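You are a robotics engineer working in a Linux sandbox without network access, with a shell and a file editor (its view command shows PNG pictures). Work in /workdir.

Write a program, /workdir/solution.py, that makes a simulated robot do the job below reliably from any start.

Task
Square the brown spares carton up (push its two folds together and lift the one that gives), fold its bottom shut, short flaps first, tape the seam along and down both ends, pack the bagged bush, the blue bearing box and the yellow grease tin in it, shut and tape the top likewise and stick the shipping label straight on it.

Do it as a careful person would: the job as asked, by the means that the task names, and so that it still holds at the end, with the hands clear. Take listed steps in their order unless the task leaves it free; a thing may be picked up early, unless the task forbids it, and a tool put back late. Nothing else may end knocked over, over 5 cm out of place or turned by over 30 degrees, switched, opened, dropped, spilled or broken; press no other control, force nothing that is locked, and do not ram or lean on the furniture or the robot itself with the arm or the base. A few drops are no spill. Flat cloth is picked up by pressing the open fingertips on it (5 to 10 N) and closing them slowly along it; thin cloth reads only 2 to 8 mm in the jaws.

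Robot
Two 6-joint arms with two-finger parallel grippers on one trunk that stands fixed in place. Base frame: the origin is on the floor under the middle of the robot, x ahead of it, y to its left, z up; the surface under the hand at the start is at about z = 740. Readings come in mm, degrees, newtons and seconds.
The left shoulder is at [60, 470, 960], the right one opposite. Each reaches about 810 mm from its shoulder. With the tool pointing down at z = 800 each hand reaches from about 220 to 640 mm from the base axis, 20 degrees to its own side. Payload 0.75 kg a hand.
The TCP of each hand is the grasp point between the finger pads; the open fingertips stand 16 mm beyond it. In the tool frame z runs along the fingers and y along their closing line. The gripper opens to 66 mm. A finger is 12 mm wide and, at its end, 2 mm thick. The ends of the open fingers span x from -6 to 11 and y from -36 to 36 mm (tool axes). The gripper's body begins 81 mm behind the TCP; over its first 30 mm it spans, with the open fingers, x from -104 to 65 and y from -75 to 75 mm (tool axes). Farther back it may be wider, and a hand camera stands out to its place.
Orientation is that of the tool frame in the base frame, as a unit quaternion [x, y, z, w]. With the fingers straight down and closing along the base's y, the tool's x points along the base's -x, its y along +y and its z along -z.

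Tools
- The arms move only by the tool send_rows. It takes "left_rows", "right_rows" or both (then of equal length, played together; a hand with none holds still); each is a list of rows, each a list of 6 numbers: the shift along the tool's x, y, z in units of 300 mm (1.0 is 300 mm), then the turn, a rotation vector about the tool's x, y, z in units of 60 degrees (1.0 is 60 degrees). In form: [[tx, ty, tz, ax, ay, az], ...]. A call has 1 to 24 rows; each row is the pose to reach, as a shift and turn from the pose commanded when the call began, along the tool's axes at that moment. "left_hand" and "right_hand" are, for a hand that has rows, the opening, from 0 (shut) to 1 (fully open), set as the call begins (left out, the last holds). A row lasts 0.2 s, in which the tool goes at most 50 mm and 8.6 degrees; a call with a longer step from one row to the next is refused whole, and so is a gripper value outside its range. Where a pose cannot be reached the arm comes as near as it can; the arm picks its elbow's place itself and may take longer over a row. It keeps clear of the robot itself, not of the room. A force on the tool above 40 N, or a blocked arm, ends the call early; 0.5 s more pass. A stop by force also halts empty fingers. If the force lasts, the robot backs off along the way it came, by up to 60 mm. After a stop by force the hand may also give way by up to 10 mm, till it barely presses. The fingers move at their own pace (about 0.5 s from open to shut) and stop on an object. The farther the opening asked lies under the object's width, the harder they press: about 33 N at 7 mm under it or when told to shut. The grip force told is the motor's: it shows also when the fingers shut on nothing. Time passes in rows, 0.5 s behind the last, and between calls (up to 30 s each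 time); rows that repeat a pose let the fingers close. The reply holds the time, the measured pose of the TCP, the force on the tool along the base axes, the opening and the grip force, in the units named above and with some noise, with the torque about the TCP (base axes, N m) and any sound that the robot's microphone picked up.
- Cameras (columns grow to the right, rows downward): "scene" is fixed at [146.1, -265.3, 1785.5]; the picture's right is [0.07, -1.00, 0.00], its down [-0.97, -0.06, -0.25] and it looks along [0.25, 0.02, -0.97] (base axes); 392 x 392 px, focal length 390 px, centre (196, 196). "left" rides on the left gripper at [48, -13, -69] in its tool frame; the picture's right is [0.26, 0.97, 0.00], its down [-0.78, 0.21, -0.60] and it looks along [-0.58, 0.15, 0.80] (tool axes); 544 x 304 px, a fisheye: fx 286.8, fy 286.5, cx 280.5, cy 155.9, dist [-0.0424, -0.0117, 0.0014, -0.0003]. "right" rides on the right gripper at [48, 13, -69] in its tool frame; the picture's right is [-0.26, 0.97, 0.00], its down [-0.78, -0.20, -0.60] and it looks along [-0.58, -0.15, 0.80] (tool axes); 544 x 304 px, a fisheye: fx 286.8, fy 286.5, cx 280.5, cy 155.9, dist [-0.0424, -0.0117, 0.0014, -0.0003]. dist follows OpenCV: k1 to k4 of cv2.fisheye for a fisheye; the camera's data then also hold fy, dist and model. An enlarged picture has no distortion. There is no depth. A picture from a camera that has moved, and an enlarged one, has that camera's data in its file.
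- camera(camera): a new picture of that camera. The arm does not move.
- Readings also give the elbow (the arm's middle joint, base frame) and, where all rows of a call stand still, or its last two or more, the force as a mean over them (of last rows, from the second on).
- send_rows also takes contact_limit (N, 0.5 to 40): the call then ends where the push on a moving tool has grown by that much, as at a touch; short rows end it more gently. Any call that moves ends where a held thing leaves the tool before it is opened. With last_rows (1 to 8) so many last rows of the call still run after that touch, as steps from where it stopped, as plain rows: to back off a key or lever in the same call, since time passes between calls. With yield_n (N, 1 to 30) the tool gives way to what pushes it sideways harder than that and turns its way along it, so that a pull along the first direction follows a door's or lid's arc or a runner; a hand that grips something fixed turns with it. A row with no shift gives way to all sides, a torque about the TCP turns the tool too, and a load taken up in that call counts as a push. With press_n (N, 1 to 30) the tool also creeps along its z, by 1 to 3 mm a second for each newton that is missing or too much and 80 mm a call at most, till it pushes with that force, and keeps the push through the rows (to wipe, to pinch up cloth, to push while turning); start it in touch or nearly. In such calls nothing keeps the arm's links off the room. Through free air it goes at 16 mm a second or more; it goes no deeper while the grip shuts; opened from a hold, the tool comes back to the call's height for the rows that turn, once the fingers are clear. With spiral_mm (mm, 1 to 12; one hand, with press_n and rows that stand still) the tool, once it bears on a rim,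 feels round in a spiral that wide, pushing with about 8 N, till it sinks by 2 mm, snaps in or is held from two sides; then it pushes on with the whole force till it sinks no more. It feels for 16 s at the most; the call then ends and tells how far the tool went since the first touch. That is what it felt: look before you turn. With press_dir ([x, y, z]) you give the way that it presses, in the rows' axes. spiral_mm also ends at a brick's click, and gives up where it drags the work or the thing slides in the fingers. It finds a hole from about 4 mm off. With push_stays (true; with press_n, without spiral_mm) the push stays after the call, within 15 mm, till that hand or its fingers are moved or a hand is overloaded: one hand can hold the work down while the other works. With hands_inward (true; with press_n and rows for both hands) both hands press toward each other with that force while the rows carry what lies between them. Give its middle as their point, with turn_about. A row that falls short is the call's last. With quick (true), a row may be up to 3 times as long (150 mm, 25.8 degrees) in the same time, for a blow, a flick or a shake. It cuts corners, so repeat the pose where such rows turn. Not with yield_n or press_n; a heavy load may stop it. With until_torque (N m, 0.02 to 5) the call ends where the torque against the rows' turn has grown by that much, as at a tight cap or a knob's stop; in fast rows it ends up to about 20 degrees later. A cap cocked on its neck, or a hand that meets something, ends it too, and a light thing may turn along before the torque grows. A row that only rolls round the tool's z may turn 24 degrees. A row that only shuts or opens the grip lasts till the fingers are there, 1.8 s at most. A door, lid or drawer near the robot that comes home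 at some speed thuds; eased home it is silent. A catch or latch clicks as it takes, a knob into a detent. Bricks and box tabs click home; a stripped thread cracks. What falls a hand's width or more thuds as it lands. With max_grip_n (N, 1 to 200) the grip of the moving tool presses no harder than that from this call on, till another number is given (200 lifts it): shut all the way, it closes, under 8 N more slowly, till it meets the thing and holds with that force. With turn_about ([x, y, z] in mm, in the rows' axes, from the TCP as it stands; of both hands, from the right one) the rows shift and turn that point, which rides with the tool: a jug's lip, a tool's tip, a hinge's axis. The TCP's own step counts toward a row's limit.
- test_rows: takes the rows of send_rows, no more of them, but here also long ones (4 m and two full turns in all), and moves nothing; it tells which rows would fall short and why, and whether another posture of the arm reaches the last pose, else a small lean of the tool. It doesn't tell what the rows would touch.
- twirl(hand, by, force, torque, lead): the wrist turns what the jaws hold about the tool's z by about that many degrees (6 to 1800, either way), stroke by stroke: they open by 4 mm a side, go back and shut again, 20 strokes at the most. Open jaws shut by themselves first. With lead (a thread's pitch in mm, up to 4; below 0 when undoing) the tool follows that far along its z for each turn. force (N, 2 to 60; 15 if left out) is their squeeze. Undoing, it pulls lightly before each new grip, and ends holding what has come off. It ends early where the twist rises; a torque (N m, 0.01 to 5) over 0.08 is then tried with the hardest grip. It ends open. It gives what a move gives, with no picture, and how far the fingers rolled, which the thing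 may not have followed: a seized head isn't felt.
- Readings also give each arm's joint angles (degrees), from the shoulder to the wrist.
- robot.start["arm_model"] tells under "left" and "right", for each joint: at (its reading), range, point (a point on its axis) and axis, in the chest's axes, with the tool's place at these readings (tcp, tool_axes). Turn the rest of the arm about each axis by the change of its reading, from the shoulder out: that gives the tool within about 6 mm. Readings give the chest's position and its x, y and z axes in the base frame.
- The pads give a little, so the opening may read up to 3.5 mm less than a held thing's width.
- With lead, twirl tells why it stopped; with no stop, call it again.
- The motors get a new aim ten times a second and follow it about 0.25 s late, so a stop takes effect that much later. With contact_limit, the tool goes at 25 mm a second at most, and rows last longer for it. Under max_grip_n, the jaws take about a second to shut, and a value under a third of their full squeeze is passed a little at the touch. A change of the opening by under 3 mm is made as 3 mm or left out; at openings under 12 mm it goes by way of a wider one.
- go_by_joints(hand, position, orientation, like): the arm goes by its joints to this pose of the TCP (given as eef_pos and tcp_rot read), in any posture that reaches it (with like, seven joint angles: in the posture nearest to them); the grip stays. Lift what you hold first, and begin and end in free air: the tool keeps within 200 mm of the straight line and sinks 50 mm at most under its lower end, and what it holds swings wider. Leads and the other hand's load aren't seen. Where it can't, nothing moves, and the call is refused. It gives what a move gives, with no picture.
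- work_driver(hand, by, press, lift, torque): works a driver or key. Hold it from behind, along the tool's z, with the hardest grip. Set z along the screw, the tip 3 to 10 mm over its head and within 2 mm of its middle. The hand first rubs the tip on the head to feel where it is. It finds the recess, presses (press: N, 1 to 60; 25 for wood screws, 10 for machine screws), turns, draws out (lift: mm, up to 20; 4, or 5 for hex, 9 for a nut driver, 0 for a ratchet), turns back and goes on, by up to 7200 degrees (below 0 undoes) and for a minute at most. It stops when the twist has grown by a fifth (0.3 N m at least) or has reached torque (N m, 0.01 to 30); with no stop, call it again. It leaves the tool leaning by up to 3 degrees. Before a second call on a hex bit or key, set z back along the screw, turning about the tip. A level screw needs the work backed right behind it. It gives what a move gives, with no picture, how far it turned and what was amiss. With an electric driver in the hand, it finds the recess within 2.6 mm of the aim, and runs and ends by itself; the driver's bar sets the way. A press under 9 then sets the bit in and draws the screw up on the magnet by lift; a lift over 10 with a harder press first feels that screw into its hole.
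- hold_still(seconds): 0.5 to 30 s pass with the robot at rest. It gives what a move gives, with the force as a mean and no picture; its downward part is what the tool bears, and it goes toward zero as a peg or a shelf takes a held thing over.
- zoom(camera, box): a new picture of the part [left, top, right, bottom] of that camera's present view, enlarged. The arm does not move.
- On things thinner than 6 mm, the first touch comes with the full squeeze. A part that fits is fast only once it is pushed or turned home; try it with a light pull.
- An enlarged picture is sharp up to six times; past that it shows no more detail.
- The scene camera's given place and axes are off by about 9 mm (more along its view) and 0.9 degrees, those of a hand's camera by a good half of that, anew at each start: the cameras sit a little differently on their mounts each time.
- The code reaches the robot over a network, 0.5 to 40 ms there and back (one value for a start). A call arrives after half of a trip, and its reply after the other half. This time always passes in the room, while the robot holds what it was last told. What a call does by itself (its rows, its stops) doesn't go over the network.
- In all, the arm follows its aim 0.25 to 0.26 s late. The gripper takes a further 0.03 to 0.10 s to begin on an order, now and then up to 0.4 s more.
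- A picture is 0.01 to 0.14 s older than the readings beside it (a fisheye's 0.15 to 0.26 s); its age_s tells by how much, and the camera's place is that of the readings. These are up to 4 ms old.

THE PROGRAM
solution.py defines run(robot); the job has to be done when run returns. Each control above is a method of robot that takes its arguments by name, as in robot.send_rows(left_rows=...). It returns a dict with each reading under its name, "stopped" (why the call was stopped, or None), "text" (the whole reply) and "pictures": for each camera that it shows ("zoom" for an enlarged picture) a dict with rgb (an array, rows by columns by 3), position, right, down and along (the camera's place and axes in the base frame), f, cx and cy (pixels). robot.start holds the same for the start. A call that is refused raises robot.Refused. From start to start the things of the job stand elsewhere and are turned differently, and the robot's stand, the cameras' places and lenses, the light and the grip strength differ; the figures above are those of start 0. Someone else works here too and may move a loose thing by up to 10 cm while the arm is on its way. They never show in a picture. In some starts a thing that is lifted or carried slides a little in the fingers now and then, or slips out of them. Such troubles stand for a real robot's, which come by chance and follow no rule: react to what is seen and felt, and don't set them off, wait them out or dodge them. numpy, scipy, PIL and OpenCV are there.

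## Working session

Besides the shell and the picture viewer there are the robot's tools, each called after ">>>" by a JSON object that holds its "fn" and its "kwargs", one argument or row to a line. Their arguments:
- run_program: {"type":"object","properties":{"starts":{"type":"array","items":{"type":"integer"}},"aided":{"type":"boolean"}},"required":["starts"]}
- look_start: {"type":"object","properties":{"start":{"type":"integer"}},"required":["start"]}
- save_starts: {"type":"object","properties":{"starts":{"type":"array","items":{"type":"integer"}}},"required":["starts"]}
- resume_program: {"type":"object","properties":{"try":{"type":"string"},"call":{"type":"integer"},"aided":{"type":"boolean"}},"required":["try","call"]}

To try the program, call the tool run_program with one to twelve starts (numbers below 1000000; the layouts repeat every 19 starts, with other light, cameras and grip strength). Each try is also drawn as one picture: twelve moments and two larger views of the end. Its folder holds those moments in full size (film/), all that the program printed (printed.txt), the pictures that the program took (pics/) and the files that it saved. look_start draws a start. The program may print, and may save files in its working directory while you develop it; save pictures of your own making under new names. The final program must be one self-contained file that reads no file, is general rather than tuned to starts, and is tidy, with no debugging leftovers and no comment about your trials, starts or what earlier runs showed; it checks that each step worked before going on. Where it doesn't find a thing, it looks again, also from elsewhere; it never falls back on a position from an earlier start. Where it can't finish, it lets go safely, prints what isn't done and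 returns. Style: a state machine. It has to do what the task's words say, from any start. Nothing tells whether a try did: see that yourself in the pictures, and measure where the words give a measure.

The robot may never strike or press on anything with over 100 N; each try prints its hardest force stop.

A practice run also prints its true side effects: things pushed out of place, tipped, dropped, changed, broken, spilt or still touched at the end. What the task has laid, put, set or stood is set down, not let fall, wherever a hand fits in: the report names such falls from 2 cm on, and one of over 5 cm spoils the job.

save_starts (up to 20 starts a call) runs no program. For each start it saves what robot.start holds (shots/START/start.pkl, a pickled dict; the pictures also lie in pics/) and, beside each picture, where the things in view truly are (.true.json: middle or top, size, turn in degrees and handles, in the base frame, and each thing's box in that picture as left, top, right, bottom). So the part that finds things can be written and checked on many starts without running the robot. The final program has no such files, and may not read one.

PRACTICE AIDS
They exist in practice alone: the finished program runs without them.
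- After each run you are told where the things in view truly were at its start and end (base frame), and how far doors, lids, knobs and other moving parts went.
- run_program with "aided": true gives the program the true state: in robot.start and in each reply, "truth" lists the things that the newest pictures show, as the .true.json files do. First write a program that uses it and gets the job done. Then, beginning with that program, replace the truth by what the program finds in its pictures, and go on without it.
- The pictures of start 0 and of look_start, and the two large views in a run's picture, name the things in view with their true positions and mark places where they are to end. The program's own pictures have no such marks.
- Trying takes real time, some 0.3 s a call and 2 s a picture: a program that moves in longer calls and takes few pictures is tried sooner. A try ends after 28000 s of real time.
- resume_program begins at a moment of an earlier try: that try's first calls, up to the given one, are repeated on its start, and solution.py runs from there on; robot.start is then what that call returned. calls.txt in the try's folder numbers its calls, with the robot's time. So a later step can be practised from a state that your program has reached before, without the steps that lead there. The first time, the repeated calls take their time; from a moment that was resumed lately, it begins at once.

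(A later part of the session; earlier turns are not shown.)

```bash
cd /workdir && cat dev/p1_geo.py dev/p4_plan.py dev/p6_find.py
```

```text
import itertools
from collections import Counter
from contextlib import suppress
from functools import cached_property

import cv2
import numpy as np
from numpy.linalg import inv, norm
from scipy import ndimage
from scipy.optimize import least_squares
from scipy.spatial.transform import Rotation

# ---------------------------------------------------------------- geometry (mm, degrees, 4x4 poses)

HANDS = ('left', 'right')
TABLE = 740.0


def V(*a):
    return np.array(a, float)


X, Y, Z = np.eye(3)


def unit(v):
    return np.asarray(v, float) / norm(v)


def sin(a):
    return np.sin(np.radians(a))


def cos(a):
    return np.cos(np.radians(a))


def wrap(a, period=360):
    return (a + period / 2) % period - period / 2


def bearing(v):
    return np.degrees(np.arctan2(v[1], v[0]))


def shift(x=0.0, y=0.0, z=0.0):
    T = np.eye(4)
    T[:3, 3] = x, y, z
    return T


def turn(x=0.0, y=0.0, z=0.0):
    T = np.eye(4)
    T[:3, :3] = cv2.Rodrigues(np.radians(V(x, y, z)))[0]
    return T


def small(v):
    return shift(*v[:3]) @ turn(*v[3:6])


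def rotvec(R):
    return np.degrees(Rotation.from_matrix(R[:3, :3]).as_rotvec())


def local(A, B):
    """Shift and turn from pose A to pose B along A's axes."""
    D = inv(A) @ B
    return np.r_[D[:3, 3], rotvec(D)]


def apply(T, points):
    return np.asarray(points, float) @ T[:3, :3].T + T[:3, 3]


def facing(point, z, y):
    """Pose at the point with this z axis and its y axis as near to y as can be."""
    T = shift(*point)
    z = unit(z)
    x = unit(np.cross(y, z))
    T[:3, :3] = np.column_stack([x, np.cross(z, x), z])
    return T


def level(x, y, z=TABLE, yaw=0.0):
    return shift(x, y, z) @ turn(z=yaw)


def heading(T):
    return bearing(T[:2, 0])


DOWN = turn(y=180)



# ---------------------------------------------------------------- keeping clear of things

HULL = V(*[(x, y, -96, 14) for x in (7, -7) for y in (63, -63)], [0, 28, -97, 23], [0, -28, -97, 23], [0, 0, -135, 32], [0, 0, -168, 33], [0, 0, -200, 38],
         [-70, 0, -135, 24], [-40, 0, -135, 20], [48, 0, -75, 20],
         *[(-92, y, z, 13) for y in (10, -10) for z in (-117, -153)])  # the hand as balls: x, y, z, radius
PARK = {'left': shift(280, 470, 1050) @ DOWN, 'right': shift(170, -720, 1050) @ DOWN}


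def block(pose, *size):
    """An obstacle about this pose: a box by its three sizes, or a drum by its width and height."""
    return inv(pose), V(*size) / 2


TABLE_TOP, TRUNK = block(shift(400, 0, TABLE - 500), 3000, 3000, 1000), block(shift(-72, 0, 800), 500, 1210, 64)


def gap(balls, blocks):
    """Least distance between the balls (x, y, z and maybe a radius) and the blocks."""
    least = np.inf
    for frame, half in blocks:
        p = np.abs(apply(frame, balls[:, :3]))
        p = (p if len(half) == 3 else np.c_[norm(p[:, :2], axis=1), p[:, 2]]) - half
        least = min(least, (norm(np.maximum(p, 0), axis=1) + np.minimum(p.max(1), 0) - balls[:, 3:].sum(1)).min())
    return least


def apart(some, others):
    return (norm(some[:, None, :3] - others[:, :3], axis=2) - some[:, None, 3] - others[:, 3]).min()


def carried(pose, balls):
    return np.c_[apply(pose, balls[:, :3]), balls[:, 3:]]


def skin(quads, step=30):
    """Points all over the quads, as balls of no size."""
    rows = [np.linspace(a + (d - a) * t, b + (c - b) * t, int(norm(b - a) / step) + 2)
            for a, b, c, d in quads for t in np.linspace(0, 1, int(norm(d - a) / step) + 2)]
    return np.pad(np.vstack(rows), ((0, 0), (0, 1)))


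def hand_hull(tool, opening=66):
    """Balls that fill the hand; the last four are its fingertips."""
    fingers = [(2, side * (opening / 2 + radius * 0.6), z, radius)
               for z, radius in ((-58, 19), (-32, 14), (-10, 9), (8, 6)) for side in (1, -1)]
    return carried(tool, np.vstack([HULL, fingers]))


def hull(arm, q, opening):
    """Balls that fill the load, the forearm and the hand at these joint readings."""
    _, elbow, fore, _, tool = links(arm.hand, q + arm.offset)
    forearm = np.c_[np.linspace(elbow[:3, 3], fore[:3, 3], 6), np.full(6, 38)]
    return np.vstack([carried(tool, arm.load), forearm, hand_hull(tool, opening)]) + np.r_[arm.base, 0]


def dense(way, step=35, swing=10):
    out = [way[0]]
    for A, B in zip(way, way[1:]):
        leg = local(A, B)
        count = int(max(norm(leg[:3]) / step, norm(leg[3:]) / swing)) + 1
        out += [A @ small(leg * j / count) for j in range(1, count + 1)]
    return out


def rate(arm, way, blocks, opening=66, start=None):
    """How awkward the way is in the arm's best posture for it, and the joints at its start."""
    way, best = dense(way), (np.inf, None)
    for first in [q - arm.offset for q in inverse(arm.hand, shift(*-arm.base) @ way[0])] if start is None else [start]:
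        path = [first]
        for T in way:
            path.append(arm.solve(T, path[-1], 4))
            if path[-1] is None:
                break
        else:
            path = np.array(path[1:])
            balls = np.array([hull(arm, q, opening) for q in path])
            room = min(gap(balls.reshape(-1, 4), [TRUNK, *blocks]), gap(balls[:, len(arm.load):-4].reshape(-1, 4), [TABLE_TOP]))
            jolt = np.abs(np.diff(path, axis=0)).max(initial=0)
            cost = (2 * jolt + 2 * max(0, 25 - np.abs(path[:, 4]).min()) + max(0, 20 - min(map(margin, path)))
                    + 2 * max(0, 32 - path[:, 2].min()) + 0.05 * np.abs(path[:, 3:]).mean(0).sum() + 4 * max(0, 20 - room))
            if room > 0 and jolt < 60 and cost < best[0]:
                best = cost, path[0]
    return best


def best_of(arm, make, options, blocks, opening=66, dislike=lambda *option: 0):
    """Of the ways make(*option), the least awkward: its cost, its option and the joints at its start."""
    rated = [(rate(arm, make(*option), blocks, opening), option) for option in options]
    return min(((cost + dislike(*option), option, q) for (cost, q), option in rated), key=lambda entry: entry[0])


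def choose(arm, make, *terms):
    cost, option, q = best_of(arm, make, *terms)
    expect(q is not None, f'the {arm.hand} arm finds no clear way to do it')
    say('CHOSE', arm.hand, make.__qualname__.replace('.<locals>', ''), V(*option), round(cost), q.round())  # DEV
    return option, q


def choose_both(rig, make, options, blocks):
    """The options of the least awkward ways make(hand, option) on which the shut hands keep apart; the joints at their starts."""
    rated = [[(*rate(rig.arm[hand], make(hand, option), blocks, 0), option) for option in options[hand]] for hand in HANDS]
    best = np.inf, None
    for left, right in itertools.product(*rated):
        ways = make('left', left[2]), make('right', right[2])
        room = min(apart(hand_hull(A, 0), hand_hull(B, 0)) for A, B in itertools.zip_longest(*ways, fillvalue=ways[1][-1]))
        cost = left[0] + right[0] + 3 * max(0, 20 - room)
        if room > 3 and cost < best[0]:
            best = cost, (left, right)
    expect(best[1], 'the arms find no clear way to do it')
    say('CHOSE both', round(best[0]), *[(round(e[0]), e[2], e[1].round()) for e in best[1]])  # DEV
    return ({hand: entry[i] for hand, entry in zip(HANDS, best[1])} for i in (2, 1))


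def parked(arm):
    return arm.solve(PARK[arm.hand], V(0, 0, 90, 0, 90, 0))


def travel(rig, hand, q, blocks):
    """Go through free air to the joint readings q, by way of higher places where needed."""
    arm, other = rig.arm[hand], rig.arm[HANDS[hand == 'left']]
    other = hull(other, other.read, rig.width(other.hand))

    def room(a, b):
        balls = np.vstack([hull(arm, a + (b - a) * t, rig.width(hand))
                           for t in np.linspace(0, 1, int(np.abs(b - a).max() / 8) + 3)[1:-1]])
        return min(gap(balls, [TABLE_TOP, TRUNK, *blocks]), apart(balls, other))

    def raised(p, by):
        return V(p[0], max(p[1] - by, -60), *p[2:])

    here, park = arm.goal, parked(arm)
    if np.abs(q - here).max() < 1:
        return
    routes = [[q]] + [[raised(p, by), q] for by in (15, 30) for p in (here, q)]
    routes += [[raised(here, by), raised(q, by), q] for by in (15, 30, 45)] + [[park, q], [raised(here, 30), park, raised(q, 30), q]]
    best = None
    for route in routes:
        least = min(room(a, b) for a, b in zip([here] + route, route))
        if best is None or least > best[0] + 3:
            best = least, route
        if least > 20:
            break
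    if best[0] < 15: say('TRAVEL', hand, 'room', round(best[0]), len(best[1]))  # DEV
    expect(best[0] > 0, f'the {hand} arm finds no clear way there')
    for p in best[1]:
        rig.jump(hand, p)


def withdraw(rig, hand, by=70):
    """Take the hand off whatever it touches."""
    here = rig.aim(hand)
    for T in (shift(z=by) @ here @ shift(z=-20), shift(z=by / 2) @ here @ shift(z=-by / 2), here @ shift(z=-by)):
        with suppress(Trouble):
            return rig.move({hand: T}, step=15, push={hand: NO_PUSH})


def aimed(hand, T, target, distance):
    """The pose T, shifted so that the hand's camera has the target in clear view at this distance."""
    return shift(*target - apply(T, LENS[hand][:3, 3] + SIGHT[hand] * distance)) @ T


def look_from(rig, hand, target, directions, distance, blocks):
    """A picture of the target from the hand's camera, along one of the directions."""
    def make(roll, *direction):
        return [aimed(hand, facing((0, 0, 0), direction, V(cos(roll), sin(roll), 0)) @ inv(facing((0, 0, 0), SIGHT[hand], Y)), target, distance)]

    _, q = choose(rig.arm[hand], make, [(roll, *d) for roll in range(0, 360, 30) for d in directions], blocks)
    travel(rig, hand, q, blocks)
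    rig.grip({hand: 66}, 2)
    return rig.see(hand)


# ---------------------------------------------------------------- finding things
# A stance is a pose on the table under the standing carton's middle: x across the seam, y along it to the left.
# The pose of a thing to pack lies under its middle, the label's in its middle with x away from the robot.
# The gun's lies in its roll's middle: x runs to the roller's end, z is up while it lies on the table.

BOX, TIN, BUSH = 'blue bearing box', 'yellow grease tin', 'bagged bush'
ITEMS = {BUSH: (42, 40), BOX: (52, 22), TIN: (50, 30)}  # width, height
FLOOR = 2 * CARD
# their places in the carton: clear of the short flaps' sweep, and turned so that the hand has the most room between the walls
BERTHS = {BUSH: level(-28, 31, FLOOR, 127.5), BOX: level(30, 0, FLOOR, 315), TIN: level(-28, -36, FLOOR, 232.5)}
LABEL, FEEDER_HEIGHT = V(114, 76), 75.0
GUN_LEVEL, GUN_MIDDLE = TABLE + 29, V(-30, -10, 0)
GUN_HUB, GUN_ROLL = drum_faces(35.8, 23.4, 24.2), drum_faces(53.1, -24, 24.6)
GUN_RED = np.vstack([GUN_HUB, box_faces((-189, -37.5, -14), (-61.3, -16.5, 13.5))])  # hub and handle
ROOM = shift(450, -250, 0), 760, 1400  # where the table may be: middle, length, width


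def share_in(values, inner, outer, step):
    """For each place of a grid, the mean of the values in a ring round it."""
    reach = int(outer / step)
    distance = np.hypot(*np.mgrid[-reach:reach + 1, -reach:reach + 1]) * step
    ring = (distance >= inner) & (distance <= outer)
    return cv2.filter2D(values, -1, ring / ring.sum(), borderType=cv2.BORDER_CONSTANT)


def find_table(views):
    """The table's outline, from the mat that these pictures show."""
    points = grid(shift(z=TABLE) @ ROOM[0], *ROOM[1:], 8)
    mat = opened(np.any([view.at(points, 'mat') > 0.5 for view in views], axis=0))
    mat &= patches(grown(mat, 7))[0]
    return cv2.convexHull(points[mat][:, :2].astype(np.float32))[:, 0].astype(float)


def inside(outline, points):
    """How far each point lies inside a convex outline."""
    along = np.roll(outline, -1, 0) - outline
    inward = np.c_[-along[:, 1], along[:, 0]] / norm(along, axis=1, keepdims=True)
    return (np.asarray(points)[..., :2] @ inward.T - (outline * inward).sum(1)).min(-1)


def find_leaflet(view, label):
    """The foot of the white leaflet behind the carton, as points from right to left."""
    points = grid(level(700, -300), 440, 800, 5)
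    white = opened(view.at(points, 'white', 'pale') > 0.5, 5) & (norm(view.project(points) - view.project(label[:3, 3]), axis=2) > 36)
    large = np.any([part for part in patches(white) if part.sum() > 500] + [white & False], axis=0)
    strips = [points[large & (np.abs(points[..., 1] - y) < 30)] for y in range(-660, 60, 60)]
    return [V(strip[:, 0].min(), y) for strip, y in zip(strips, range(-660, 60, 60)) if len(strip)]


def leaflet_blocks(foot):
    """The leaflet that leans back from this foot line, as an obstacle."""
    if len(foot) < 2:
        return []
    foot = np.array(foot)
    front = foot[foot[:, 0] < foot[:, 0].min() + 45]
    yaw = np.clip(-bearing([1, np.polyfit(front[:, 1], front[:, 0], 1)[0]]), -15, 15) if len(front) > 3 else 0
    frame = level(front[:, 0].mean(), front[:, 1].mean(), TABLE, yaw)
    return [block(frame @ turn(y=20) @ shift(40, 0, 140), 100, max(np.ptp(front[:, 1]) + 100, 520), 300)]


def spot_item(view, name, points, allowed):
    """The place in a grid (3 mm apart) that looks most like the thing; None if none does."""
    def share(inner, outer, *colours):
        return share_in(view.at(points, *colours), inner, outer, 3)

    sight = points.mean((0, 1)) - view.pose[:3, 3]
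    radius, slant = ITEMS[name][0] / 2, min(ITEMS[name][1] / 2 * norm(sight[:2]) / abs(sight[2]), 30)
    ring = radius + 9 + 0.7 * slant, radius + 20 + 0.7 * slant
    if name == BUSH:
        like = (share(0, radius, 'pale') > 0.3) & (share(0, 45, 'blue', 'yellow') < 0.02) & (share(*ring, 'pale') < 0.2)
    else:
        like = share(0, radius, 'blue' if name == BOX else 'yellow') > 0.15
    score = share(0, radius, 'bright', 'blue') * (like & allowed & (share(*ring, 'mat') > (0.5 if name == BUSH else 0.25)))
    best = points.reshape(-1, 3)[score.argmax()]
    near = (score > score.max() - 0.1) & (norm(points - best, axis=2) < radius + 2 * slant)
    return points[near].mean(0) if score.max() > 0.45 else None


def find_item(view, name, table, near=None):
    width, height = ITEMS[name]
    area = (shift(z=TABLE) @ ROOM[0], *ROOM[1:]) if near is None else (level(*near[:2, 3]), 330, 330)
    points = grid(shift(z=height / 2) @ area[0], *area[1:], 3)
    spot = spot_item(view, name, points, inside(table, points) > 15)
    if spot is None:
        return None
    half, rays = width / 2, view.outline(['bright', 'blue'], ['mat'], 3000)
    towards = apply(inv(view.pose), spot)
    rays = rays[norm(np.cross(rays, towards), axis=1) < half + 22][:150]
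    shape = box_faces((-half, -half, 0), (half, half, height)) if name == BOX else drum_faces(half, 0, height)
    if len(rays) < 20:
        return level(*spot[:2])
    fits = []
    for yaw in (0, 30, 60) if name == BOX else (0,):
        change, _, share = robust_fit(lambda v: view.misses(rays, level(*spot[:2] + v[:2], TABLE, yaw + v[2]), shape) - v[3],
                                      (6, 6, 20 if name == BOX else 0.01, 1))
        fits.append((share, level(*spot[:2] + change[:2], TABLE, yaw + change[2])))
    share, pose = max(fits, key=lambda fit: fit[0])
    return pose if share > 0.35 else level(*spot[:2])


def find_packed(view, name, stance):
    """The thing's pose in the open carton; None if it is not seen there."""
    points = grid(stance @ shift(z=FLOOR + 0.75 * ITEMS[name][1]), WIDTH, LENGTH, 3)
    own, blue = (share_in(view.at(points, colour), 0, 21, 3) for colour in ({BUSH: 'pale', BOX: 'blue', TIN: 'yellow'}[name], 'blue'))
    score = own * (blue < 0.01) - 0.3 if name == BUSH else own
    best = points.reshape(-1, 3)[score.argmax()]
    spot = points[(score > score.max() - 0.1) & (norm(points - best, axis=2) < 30)].mean(0)
    return level(*spot[:2], TABLE + FLOOR, heading(stance @ BERTHS[name])) if score.max() > 0.2 else None


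def spot_red(view, table):
    """The middle of what is red on the table, as the tape gun is; None if nothing is."""
    points = grid(shift(z=GUN_LEVEL + 15) @ ROOM[0], *ROOM[1:], 6)
    parts = [points[part] for part in patches(opened((view.at(points, 'red') > 0.5) & (inside(table, points) > 0), 2)) if part.sum() > 20]
    return np.vstack([part for part in parts if norm(part.mean(0) - parts[0].mean(0)) < 200]).mean(0) if parts else None


def find_gun(view, table):
    points = grid(shift(z=GUN_LEVEL + 25) @ ROOM[0], *ROOM[1:], 4)
    score = share_in(view.at(points, 'red'), 0, 34, 4) * (inside(table, points) > 0)
    score *= share_in(view.at(points, 'tape', 'yellow', 'card'), 39, 51, 4) > 0.25
    if score.max() < 0.5:
        return None
    hub = points.reshape(-1, 3)[score.argmax(), :2]
    handle = grid(shift(-120, -27, 5), 110, 16, 4)
    share, yaw = max((view.at(apply(level(*hub, GUN_LEVEL, yaw), handle), 'red').mean(), yaw) for yaw in range(-180, 180, 3))
    if share < 0.4:
        return None
    rays = view.outline(['red'], ['mat', 'tape', 'yellow'], 200)
    change, _, share = robust_fit(lambda v: view.misses(rays, level(*hub + v[:2], GUN_LEVEL, yaw + v[2]), GUN_RED) - v[3], (8, 8, 5, 0.7))
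    return level(*hub + change[:2], GUN_LEVEL, yaw + change[2]) if share > 0.4 else None


def gun_in_hand(view, tool, grip):
    """The hand's pose on the gun, from the hub and the roll that its camera shows; None if they are not near."""
    parts = []
    for rays, shape in ((view.outline(['red'], most=3000), GUN_HUB), (view.outline(['tape', 'card'], ['mat', 'pale'], 3000), GUN_ROLL)):
        parts.append((rays[np.abs(view.misses(rays, tool @ inv(grip), shape)) < 50][:100], shape))
    if len(parts[0][0]) < 50:
        return None
    change, _, share = robust_fit(lambda v: np.concatenate([view.misses(rays, tool @ small(v) @ inv(grip), shape) for rays, shape in parts]),
                                  (4, 1.5, 3, 1, 8, 1.5), 30)
    return grip @ inv(small(change)) if share > 0.4 else None


def find_label(view, frame, length, width, slack=6):
    """The label, where it lies in the xy plane of the frame; its size may seem off by the slack."""
    for step in (3, 1):
        points = grid(np.eye(4), length, width, step)
        white = ndimage.binary_fill_holes(grown(view.at(apply(frame, points), 'white') > 0.4, 3))
        parts = [part for part in patches(opened(white, 24 // step))
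                 if np.abs(np.sort(rectangle(points[part])[1])[::-1] - 2 * step - LABEL).max() < slack + 3 * step]
        if not parts:
            return None
        middle, size, yaw = rectangle(points[parts[0]])
        if step == 1:  # the line between its long edges tells its turn best
            spine = V(*(row[on][[0, -1]].mean(0) for row, on in zip(points, parts[0]) if on.any()))[18:-18]
            middle[1], yaw = spine[:, 1].mean(), bearing([1, np.polyfit(spine[:, 0], spine[:, 1], 1)[0]])
        frame, length, width = frame @ level(*middle, 0, wrap(yaw + 90 * (size[0] < size[1]), 180)), 170, 120
    return frame


def find_tube(view, place, angles):
    """x, y, yaw and corner angle of the carton that lies near this place; None if it is not seen."""
    rays, fits = view.card_outline(), []
    for angle in angles:
        guess = V(*place[:3], angle)
        change, _, share = robust_fit(lambda v: view.misses(rays, lying(*guess + v), panels(angle + v[3])), (25, 25, 6, 15), 30)
        fits.append((share, guess + change))
    share, found = max(fits, key=lambda fit: fit[0])
    return found if share > 0.55 and len(rays) > 100 else None


def extents(top, folds, tipped):
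    """How far the carton reaches from its walls' middle toward the robot, away from it, down and up, if it is tipped so about its length."""
    below, above = top - SHUT_END, OPEN_END if min(folds) < 80 else SHUT_END
    return {0: (BACK, BACK, below, above), -90: (above, below, BACK, BACK), 90: (below, above, BACK, BACK), -180: (BACK, BACK, above, below)}[tipped]


def find_stance(view, guess, top, folds, tipped):
    """The stance of the carton that is expected near the guess in this posture, and how far it is tipped; None if it is not seen."""
    lower = OPEN if top == TALL else (90,) * 4
    rays, loose = view.card_outline(), np.where(np.less(folds, 45), 6, 0.01)

    def fit(start, tipping):
        seat = shift(z=extents(top, folds, tipping)[2]) @ turn(y=tipping) @ turn(z=90)
        change, _, share = robust_fit(lambda v: view.misses(rays, start @ level(*v[:2], 0, v[2]) @ seat, panels(90 + v[3], folds + v[4:], lower)),
                                      (25, 25, 10, 3, *loose), 30)
        return share - 0.07 * (tipping != tipped), start @ level(*change[:2], 0, change[2]), tipping

    if len(rays) < 100:
        return None
    fits = [fit(guess, tipped)]
    if fits[0][0] < 0.7:
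        fits += [fit(guess @ level(70 * cos(a), 70 * sin(a), 0, yaw), tipped) for a in range(0, 360, 60) for yaw in (-15, 15)]
    if fits[0][0] < 0.92:
        postures = {0, -90} if extents(top, folds, 0)[2] == extents(top, folds, 0)[3] else {0, -90, -180, 90}
        fits += [fit(guess @ shift(x), other) for other in postures - {tipped} for x in (0, -50, 50)]
    share, stance, tipping = max(fits, key=lambda entry: entry[0])
    say('   STANCE', stance[:2, 3], round(heading(stance), 1), 'share %.2f' % share, len(rays), 'TIPPED %d' % tipping if tipping else '')  # DEV
    return (stance, tipping) if share > (0.5 if tipping == tipped else 0.65) else None


def taped(view, frame, length):
    """The share of a line along the frame's x axis that is yellower than the card beside it."""
    yellow = view.sample(np.log(view.image[..., 0] / view.image[..., 2]), grid(frame, length, 120, 4))
    return np.mean(np.median(yellow[:, 12:19], axis=1) - np.median(np.c_[yellow[:, :5], yellow[:, -5:]], axis=1) > 0.17)
```

```bash
cd /workdir && cat dev/p8_tool.py
```

```text
# ---------------------------------------------------------------- the tape gun

ROLLER, ROLLER_RADIUS, GUN_WEIGHT = V(104, -60, 0), 12.0, 5.0
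GUN = V([0, 0, 0, 56], [90, -48, 0, 30], [-110, -27, 0, 18], [-172, -27, 0, 18])  # the gun as balls
HANDLE = (19.5, 24.5)  # what the jaws read on its handle
WALL = END + ROLLER_RADIUS  # from the carton's middle to the roller on an end wall
TAIL = 57.0  # how far the tape runs down each end
# The steeper the gun points at a wall, the less it pries the jaws open. Under 59 degrees, its blade meets the last wall first.
FIRST_LEAN, LAST_LEANS = -50.0, (71, 67, 63, 59)
GUN_REACH = 572.0  # with the wrist farther out, the shoulder cannot lift the gun


def gun_blocks(gun):
    return [block(gun @ shift(x, y), *size) for x, y, size in
            ((0, 0, (108, 58)), (80, -42, (76, 62, 54)), (-120, -27, (140, 24, 30)))]


def gun_grip(tilt):
    return shift(-72, -27, -11) @ turn(y=-tilt) @ DOWN @ turn(z=180)


GRIP = gun_grip(35)  # the hand's pose on the gun while it tapes


def gun_at(y, z, lean):
    """The gun on its roller in a stance's frame, ready to roll to the left."""
    return shift(0, y, z) @ turn(x=-lean) @ facing((0, 0, 0), -X, -Y) @ shift(*-ROLLER)


def gun_push(gun, grip, force=NO_PUSH):
    """What the hand exerts to bear the gun and to press its roller with this force."""
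    hand = (gun @ grip)[:3, 3]
    torque = np.cross(apply(gun, ROLLER) - hand, force) + np.cross(apply(gun, V(-12, -10, 0)) - hand, GUN_WEIGHT * Z)
    return np.r_[force + GUN_WEIGHT * Z, torque / 1000]


def stroke_way(stance, top, lean):
    """The hand's way along the seam and back in outline, where the gun leans so on the last wall."""
    points = [(-WALL - 55, 45, 0), (-WALL - 30, -TAIL, FIRST_LEAN), (-WALL, -TAIL, FIRST_LEAN), (-WALL, 5, FIRST_LEAN), (-WALL, 14, -30),
              (-124, 19, 0), (-115, 15, 10), (10, 12, 18), (121, 12, 22), (WALL + 6, 8, lean), (WALL + 6, -TAIL, lean),
              (WALL, -TAIL, 22), (WALL + 24, -TAIL, 45), (WALL + 30, 50, 30), (0, 70, 15), (-WALL - 55, 45, 0)]
    return [stance @ gun_at(y, top + z, tilt) @ GRIP for y, z, tilt in points]


def gun_approach(gun, grip=GRIP):
    return [shift(z=130) @ gun @ grip, shift(z=30) @ gun @ grip @ shift(z=-30), gun @ grip]


def gun_transit(gun, end, x, y, z):
    """The hand's way from above the lying gun to the pose end. It rolls while it points down, so that the gun hangs in the jaws."""
    lifted = gun_approach(gun)[0]
    upright = facing((0, 0, 0), -Z, lifted[:3, 1])
    swing = (bearing(end[:3, 1]) - bearing(upright[:3, 1])) % 360
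    return [lifted] + [shift(x, y, z) @ turn(z=swing * t) @ upright for t in np.linspace(0, 1, 4)] + [end]


def plan_gun(arm, gun, stance, top, blocks, spare):
    """The lean on the last wall and the transit that suit the stroke best, and the joints above the gun; None if nothing does."""
    def workable(lean):
        way = stroke_way(stance, top, lean)
        reach = max(norm((apply(T, -WRIST * Z) - SHOULDER['right'] - arm.base)[:2]) for T in way)
        return reach < GUN_REACH - (spare if lean == LAST_LEANS[-1] else 12) and rate(arm, way, blocks, 22)[1] is not None

    _, q = rate(arm, gun_approach(gun), blocks, 45)
    if q is None or gap(hand_hull(gun @ GRIP, 45), [TRUNK]) < 8:
        return None
    arm.load = carried(inv(GRIP), GUN)
    lean, first = next(filter(workable, LAST_LEANS), None), stroke_way(stance, top, 0)[0]
    cost, via = min((rate(arm, gun_transit(gun, first, *via), blocks + [carton_block(stance, top + 20)], 22, q)[0] + via[2] / 10, via)
                    for via in itertools.product((340, 400), (-520, -580), (960, 1030, 1100)))
    arm.load = NO_LOAD
    say('   gun', lean, via, round(min(cost - 90, 999)))  # DEV
    return (lean, via, q) if lean and cost < np.inf else None


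def handy_gun_places(gun, table, blocks, sweep):
    """Places for the gun, clear of the blocks and the sweep, where the hand has room to take it for taping; the nearest first."""
    places = [level(x, y, GUN_LEVEL, 10) for x in range(420, 541, 20) for y in range(-740, -559, 20)]
    places = [T for T in places if gap(hand_hull(T @ GRIP, 45), [TRUNK]) > 15 and gap(carried(T, GUN), blocks) > 20
              and inside(table, carried(T, GUN)).min() > 25 and gap(sweep, gun_blocks(T)) > ELBOW_ROOM + 15]
    return sorted(places, key=lambda T: norm(T[:2, 3] - gun[:2, 3]))


def grasp_gun(rig, gun, grip=GRIP):
    """From above the gun, close the right hand on its handle."""
    way = gun_approach(gun, grip)
    rig.move({'right': way[1]}, grip={'right': 45})
    rig.settle(['right'])
    rig.move({'right': way[2]}, step=10, push={'right': -2 * Z})
    show(rig, 'at', ['right'])  # DEV
    rig.grip({'right': 0}, 6)
    expect(HANDLE[0] < rig.width('right') < HANDLE[1], "the jaws missed the tape gun's handle")
    rig.arm['right'].load = carried(inv(grip), GUN)
    rig.move({'right': shift(z=30) @ gun @ grip}, step=8, push={'right': gun_push(gun, grip)})


def lower(rig, hand, pose, heights, **options):
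    """Lower the hand toward the pose, step by step, until its load rests on something; returns the height that is left."""
    for z in heights:
        rig.move({hand: shift(z=z) @ pose}, step=6, **options)
        lag = rig.pose(hand)[2, 3] - rig.aim(hand)[2, 3]
        if lag > 6:
            break
    return z + lag


def release_gun(rig, gun, grip=GRIP):
    """From above its place, lay the gun down and let go."""
    way = gun_approach(gun, grip)
    rig.move({'right': shift(z=60) @ way[2]}, step=25, swing=5, push={'right': gun_push(gun, grip)})
    height = lower(rig, 'right', way[2], (42, 28, 14, 0))
    show(rig, 'down', ['right'])  # DEV
    rig.move({'right': shift(z=height) @ way[2]}, push={'right': NO_PUSH})
    rig.arm['right'].load = NO_LOAD
    rig.move({'right': [rig.aim('right')] * 3 + [shift(z=height) @ T for T in way[1::-1]]}, step=20, grip={'right': 45})


def shift_gun(rig, gun, goal, blocks):
    """Lift the gun a little, with a hand that stands more upright, and lay it down at the goal."""
    def make(tilt):
        down, up = (gun_approach(T, gun_grip(tilt)) for T in (gun, goal))
        return down + [shift(z=35) @ down[-1], shift(z=35) @ up[-1]] + up[::-1]

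    (tilt,), q = choose(rig.arm['right'], make, [(20,), (10,), (0,)], blocks, 45)
    travel(rig, 'right', q, blocks + gun_blocks(gun))
    grasp_gun(rig, gun, gun_grip(tilt))
    release_gun(rig, goal, gun_grip(tilt))


def corner_hold(stance, top, lift=0.0):
    """The left hand on the far flap's corner, out of the gun's way."""
    head = V(sin(40), cos(40), 0)
    return stance @ tips_at(V(58, 85, top + 3 + lift), -head * sin(58) - Z * cos(58), V(head[1], -head[0], 0))


class Stroke:
    """The gun's roller, led over a carton by its y, its height over the top and the gun's lean."""

    def __init__(self, rig, stance, top, grip):
        self.rig, self.stance, self.top, self.grip = rig, stance, top, grip
        self.width = rig.width('right')

    def go(self, points, force=(0, 0), step=4):
        guns = [self.stance @ gun_at(y, self.top + z, lean) for y, z, lean in points]
        push = gun_push(guns[-1], self.grip, self.stance[:3, :3] @ V(0, *force))
        self.rig.move({'right': [gun @ self.grip for gun in guns]}, step=step, swing=5, push={'right': push})
        say('#', self.rig.robot.n, V(*points[-1]), V(*force), 'roller', self.roller(), 'w', self.rig.width('right'), 'felt %.1f' % self.felt(np.sign(points[-1][0])), 'L', apply(inv(self.stance), self.rig.pose('left')[:3, 3]).round())  # DEV

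    def roller(self):
        return apply(inv(self.stance) @ self.rig.pose('right') @ inv(self.grip), ROLLER) - self.top * Z

    def felt(self, side):
        """The roller's push on an end wall, from the twist in the wrist."""
        tool = self.rig.pose('right')
        free, pressing = (gun_push(tool @ inv(self.grip), self.grip, -side * force * self.stance[:3, 1])[3:] @ tool[:3, 2]
                          for force in (0, 1))
        return (-V(*self.rig.reading['right_torque']) @ tool[:3, 2] - free) / (pressing - free)

    def on_wall(self, side, y, heights, lean):
        """Roll along an end wall, hard enough for the tape to stick but not to pry the jaws open; returns the wall's y."""
        push, wall = 5.0, None
        for z in heights:
            for _ in range(5):
                self.go([(y, z, lean)] * 2, (-side * push, 0))
                felt = self.felt(side)
                if felt < 2:
                    y -= side * 5
                    continue
                wall = wall or self.roller()[1] + side * felt
                if felt > 4.9 or self.rig.width('right') > self.width + 0.5:
                    break
                push = min(push + min(1.2 * (5.4 - felt), 2.5), 12)
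            expect(wall, "the roller does not meet the carton's end")
        return wall

    def on_top(self, *points):
        """Roll along the top to each y and lean, always at the height at which the roller bears; hop over what holds it up."""
        for y, lean in points:
            for _ in range(3):
                self.go([(y, np.clip(self.roller()[2], 2, 22), lean)], (0, -9), 8)
                _, held, height = self.roller()
                if y - held < 18:
                    break
                self.go([(held, height + 12, lean), (held + 12, height + 12, lean)])
                self.go([(held + 12, height + 2, lean)] * 2, (1, -9))
            else:
                raise Trouble('the roller is stuck on the seam')

    def run(self, lean):
        """Tape up the right end, along the seam and down the left end, and cut; the left hand holds the carton."""
        rig, stance, top = self.rig, self.stance, self.top
        rig.stay(['left'], push={'left': -16 * Z})
        expect(abs(rig.pose('left')[2, 3] - rig.aim('left')[2, 3]) < 12, 'the long flaps do not lie flat')
        self.go([(-WALL - 30, -TAIL, FIRST_LEAN)], step=15)
        self.go([(-WALL - 6, -TAIL, FIRST_LEAN)], step=6)
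        off = np.clip(self.on_wall(-1, -WALL, (-TAIL, -40, -20, -4), FIRST_LEAN) + WALL, -8, 8)
        self.go([(off - WALL, 5, FIRST_LEAN), (off - WALL, 14, -30), (off - 124, 19, 0), (off - 104, 19, 10)])
        self.go([(off - 104, 14, 10)] * 3, (1, -9))
        self.on_top((-75, 14), (-30, 17), (10, 18))
        rig.move({'left': shift(*stance[:3, :3] @ V(0, 5, 25)) @ rig.aim('left')}, step=10, push={'left': NO_PUSH})
        rig.move({'left': [corner_hold(stance, top, 30), corner_hold(stance, top, 8)]}, step=20, swing=3, grip={'left': 20})
        rig.move({'left': corner_hold(stance, top)}, step=5)
        rig.stay(['left'], push={'left': -16 * Z})
        self.on_top((50, 20), (90, 22), (off + 129, 22))
        self.go([(off + 129, 14, 26)])
        self.go([(off + WALL, 12, 45), (off + WALL + 6, 8, lean), (off + WALL + 6, -14, lean)])
        wall = self.on_wall(1, off + WALL, (-14, -30, -45, -TAIL), lean)
        self.go([(wall + 2, -TAIL, 37), (wall + 6, 5 - TAIL, 22)], (-3, 0))
        self.go([(wall + 24, 5 - TAIL, 45)], step=5)
        self.go([(wall + 30, -20, 45), (wall + 30, 50, 30)], step=8)
        self.go([(0, 70, 15), (-WALL - 55, 45, 0)], step=25)


# ---------------------------------------------------------------- the things to pack

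PACKING_LEAN = 28


def item_block(name, pose):
    width, height = ITEMS[name]
    return block(pose @ shift(z=height / 2), *[width] * (1 + (name == BOX)), height)


def item_grip(name, turned, lean):
    height = ITEMS[name][1]
    tips = height / 3
    return turn(z=turned) @ shift(z=(height + tips) / 2) @ turn(y=-lean) @ DOWN @ shift(-3, 0, (height - tips) / 2 - 16)


def in_carton(pose):
    return pose[2, 3] > TABLE + 1


def item_way(hand, name, pose, grip, looking):
    """The hand's way down to a thing at this pose; it begins clear of the carton, or where the camera sees the thing."""
    T = pose @ grip
    if in_carton(pose):
        return [shift(z=2 * OPEN_END - 30) @ T, shift(z=30) @ T, T]
    return [aimed(hand, T, pose[:3, 3], 215) if looking else shift(z=90) @ T, shift(z=35) @ T, T]


def plan_carry(arm, name, source, target, blocks):
    """The cost of the least awkward grips on a thing at its old and its new place; these, each with the joints above it, or None."""
    def rated(pose, lean, step, looking):
        grips = [item_grip(name, turned, lean) for turned in range(0, 360, step)]
        return min(((*rate(arm, item_way(arm.hand, name, pose, grip, looking), blocks, 66 if looking else ITEMS[name][0] + 8), grip)
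                    for grip in grips), key=lambda entry: entry[0])

    best = np.inf, None
    for lean in (PACKING_LEAN,) if in_carton(target) else (0, 15, 30):
        pick = rated(source, lean, 90 if name == BOX else 30, True)
        put = pick[1] is not None and rated(target, lean, 360 if in_carton(target) else 90 if name == BOX else 30, False)
        if put and pick[0] + put[0] < best[0]:
            best = pick[0] + put[0], (pick[:0:-1], put[:0:-1])
    say('CARRY', arm.hand, name, round(min(best[0], 999)), *[w[1].round() for w in best[1] or []])  # DEV
    return best


def grasp_item(rig, hand, name, way):
    rig.move({hand: way[1]}, step=25)
    rig.settle([hand])
    rig.move({hand: way[2]}, step=10)
    show(rig, 'at', [hand])  # DEV
    expect(rig.pose(hand)[2, 3] - way[2][2, 3] < 9, f'the fingers came down on the {name}')
    rig.grip({hand: 0}, 5)
    expect(any(-8 < rig.width(hand) - size < 6 for size in ITEMS[name]), f'the jaws missed the {name}')
    rig.arm[hand].load = V([0, 0, 10, 36])
    rig.move({hand: way[1::-1]}, step=20)


def release_item(rig, hand, name, way):
    rig.move({hand: shift(z=15) @ way[1]}, step=20)
    rig.settle([hand], 3, 1)
    height = lower(rig, hand, way[2], (24, 10, -3))
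    show(rig, 'down', [hand])  # DEV
    expect(rig.width(hand) > 12, f'the {name} has slipped out of the jaws')
    rig.arm[hand].load = NO_LOAD
    rig.move({hand: [shift(z=max(height, -3)) @ way[2]] * 4}, grip={hand: rig.width(hand) + 10})
    rig.move({hand: [shift(z=15) @ way[1], way[0]]}, step=20)


# ---------------------------------------------------------------- the label

PINCH = -45.0  # where the jaws take the label's free end


def feeder_blocks(label):
    """The feeder, and the label as low as its free end may be brushed down."""
    return [block(label @ shift(26, 0, -FEEDER_HEIGHT / 2), 118, 120, FEEDER_HEIGHT), block(label @ shift(z=-8), *LABEL, 4)]


def label_spot(stance, across):
    """The label's pose on the shut carton, beside the seam."""
    return stance @ shift(across, 0, LOW) @ turn(z=-90)


def label_pinch(label, x, z, flip, aside, pitch):
    """The fingertips at x and z from the label's pinched spot, one over the other; they bend the label, but do not twist it."""
    return label @ shift(PINCH + x, 0, z) @ turn(y=pitch) @ turn(z=aside) @ tips_at(V(0, 0, 0), X, flip * Z)


def peeling_way(label, *hold):
    return [label_pinch(label, x, z, *hold) for x, z in ((-32, 70), (-32, 0), (0, 0), (-15, 25), (-65, 80), (-65, 170))]


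def laying_way(label, *hold):
    return [label_pinch(label, x, z, *hold, pitch) for x, z, pitch in
            ((25, 110, 25), (25, 60, 25), (15, 35, 25), (8, 12, 27), (8, 17, 27), (-25, 17, 27), (-85, 80, 27))]


def plan_label(arm, label, stance, blocks):
    """The cost, the hold, the place across the seam and the first joints of the least awkward way to bring the label to the carton."""
    def make(flip, aside, pitch, across):
        return peeling_way(label, flip, aside, pitch) + laying_way(label_spot(stance, across), flip, aside)[:2]

    options = itertools.product((1, -1), (0, -12, -24, -36), (25, 37, 49), (41, -41))
    return best_of(arm, make, options, blocks + [carton_block(stance, LOW)], 28, lambda flip, aside, pitch, across: (pitch - 25) ** 2 / 8 - aside)


def hanging_label(spot):
    """The label's pose in the jaws, at the start of its laying."""
    return spot @ shift(PINCH + 25, 0, 110) @ turn(y=39) @ shift(-PINCH)


def peel_label(rig, way):
    rig.move({'left': way[1]}, step=20, grip={'left': 28})
    rig.settle(['left'])
    rig.move({'left': way[2]}, step=8)
    with suppress(Trouble):  # a label that shifts between the shutting jaws counts as a lost load
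        rig.grip({'left': 0}, 5)
    rig.move({'left': way[3]}, step=6, grip={'left': 0})
    rig.move({'left': way[4]}, step=10)
    rig.move({'left': way[5]}, step=25)


def dab_at(label, x, z, lean, flip):
    """The right fingertips over a line across the label."""
    return label @ tips_at(V(x, 0, z + 5 * sin(lean)), V(-sin(lean), 0, -cos(lean)), flip * Y)


def dab(rig, label, x, *hold):
    """Press the label down with the right fingertips, and keep them there."""
    if rig.arm['right'].push.any():
        rig.move({'right': shift(z=15) @ rig.aim('right')}, step=8, push={'right': NO_PUSH})
    rig.move({'right': dab_at(label, x, 16, *hold)}, step=20)
    rig.move({'right': dab_at(label, x, 0, *hold)}, step=6)
    rig.stay(['right'], push={'right': -8 * Z})
```

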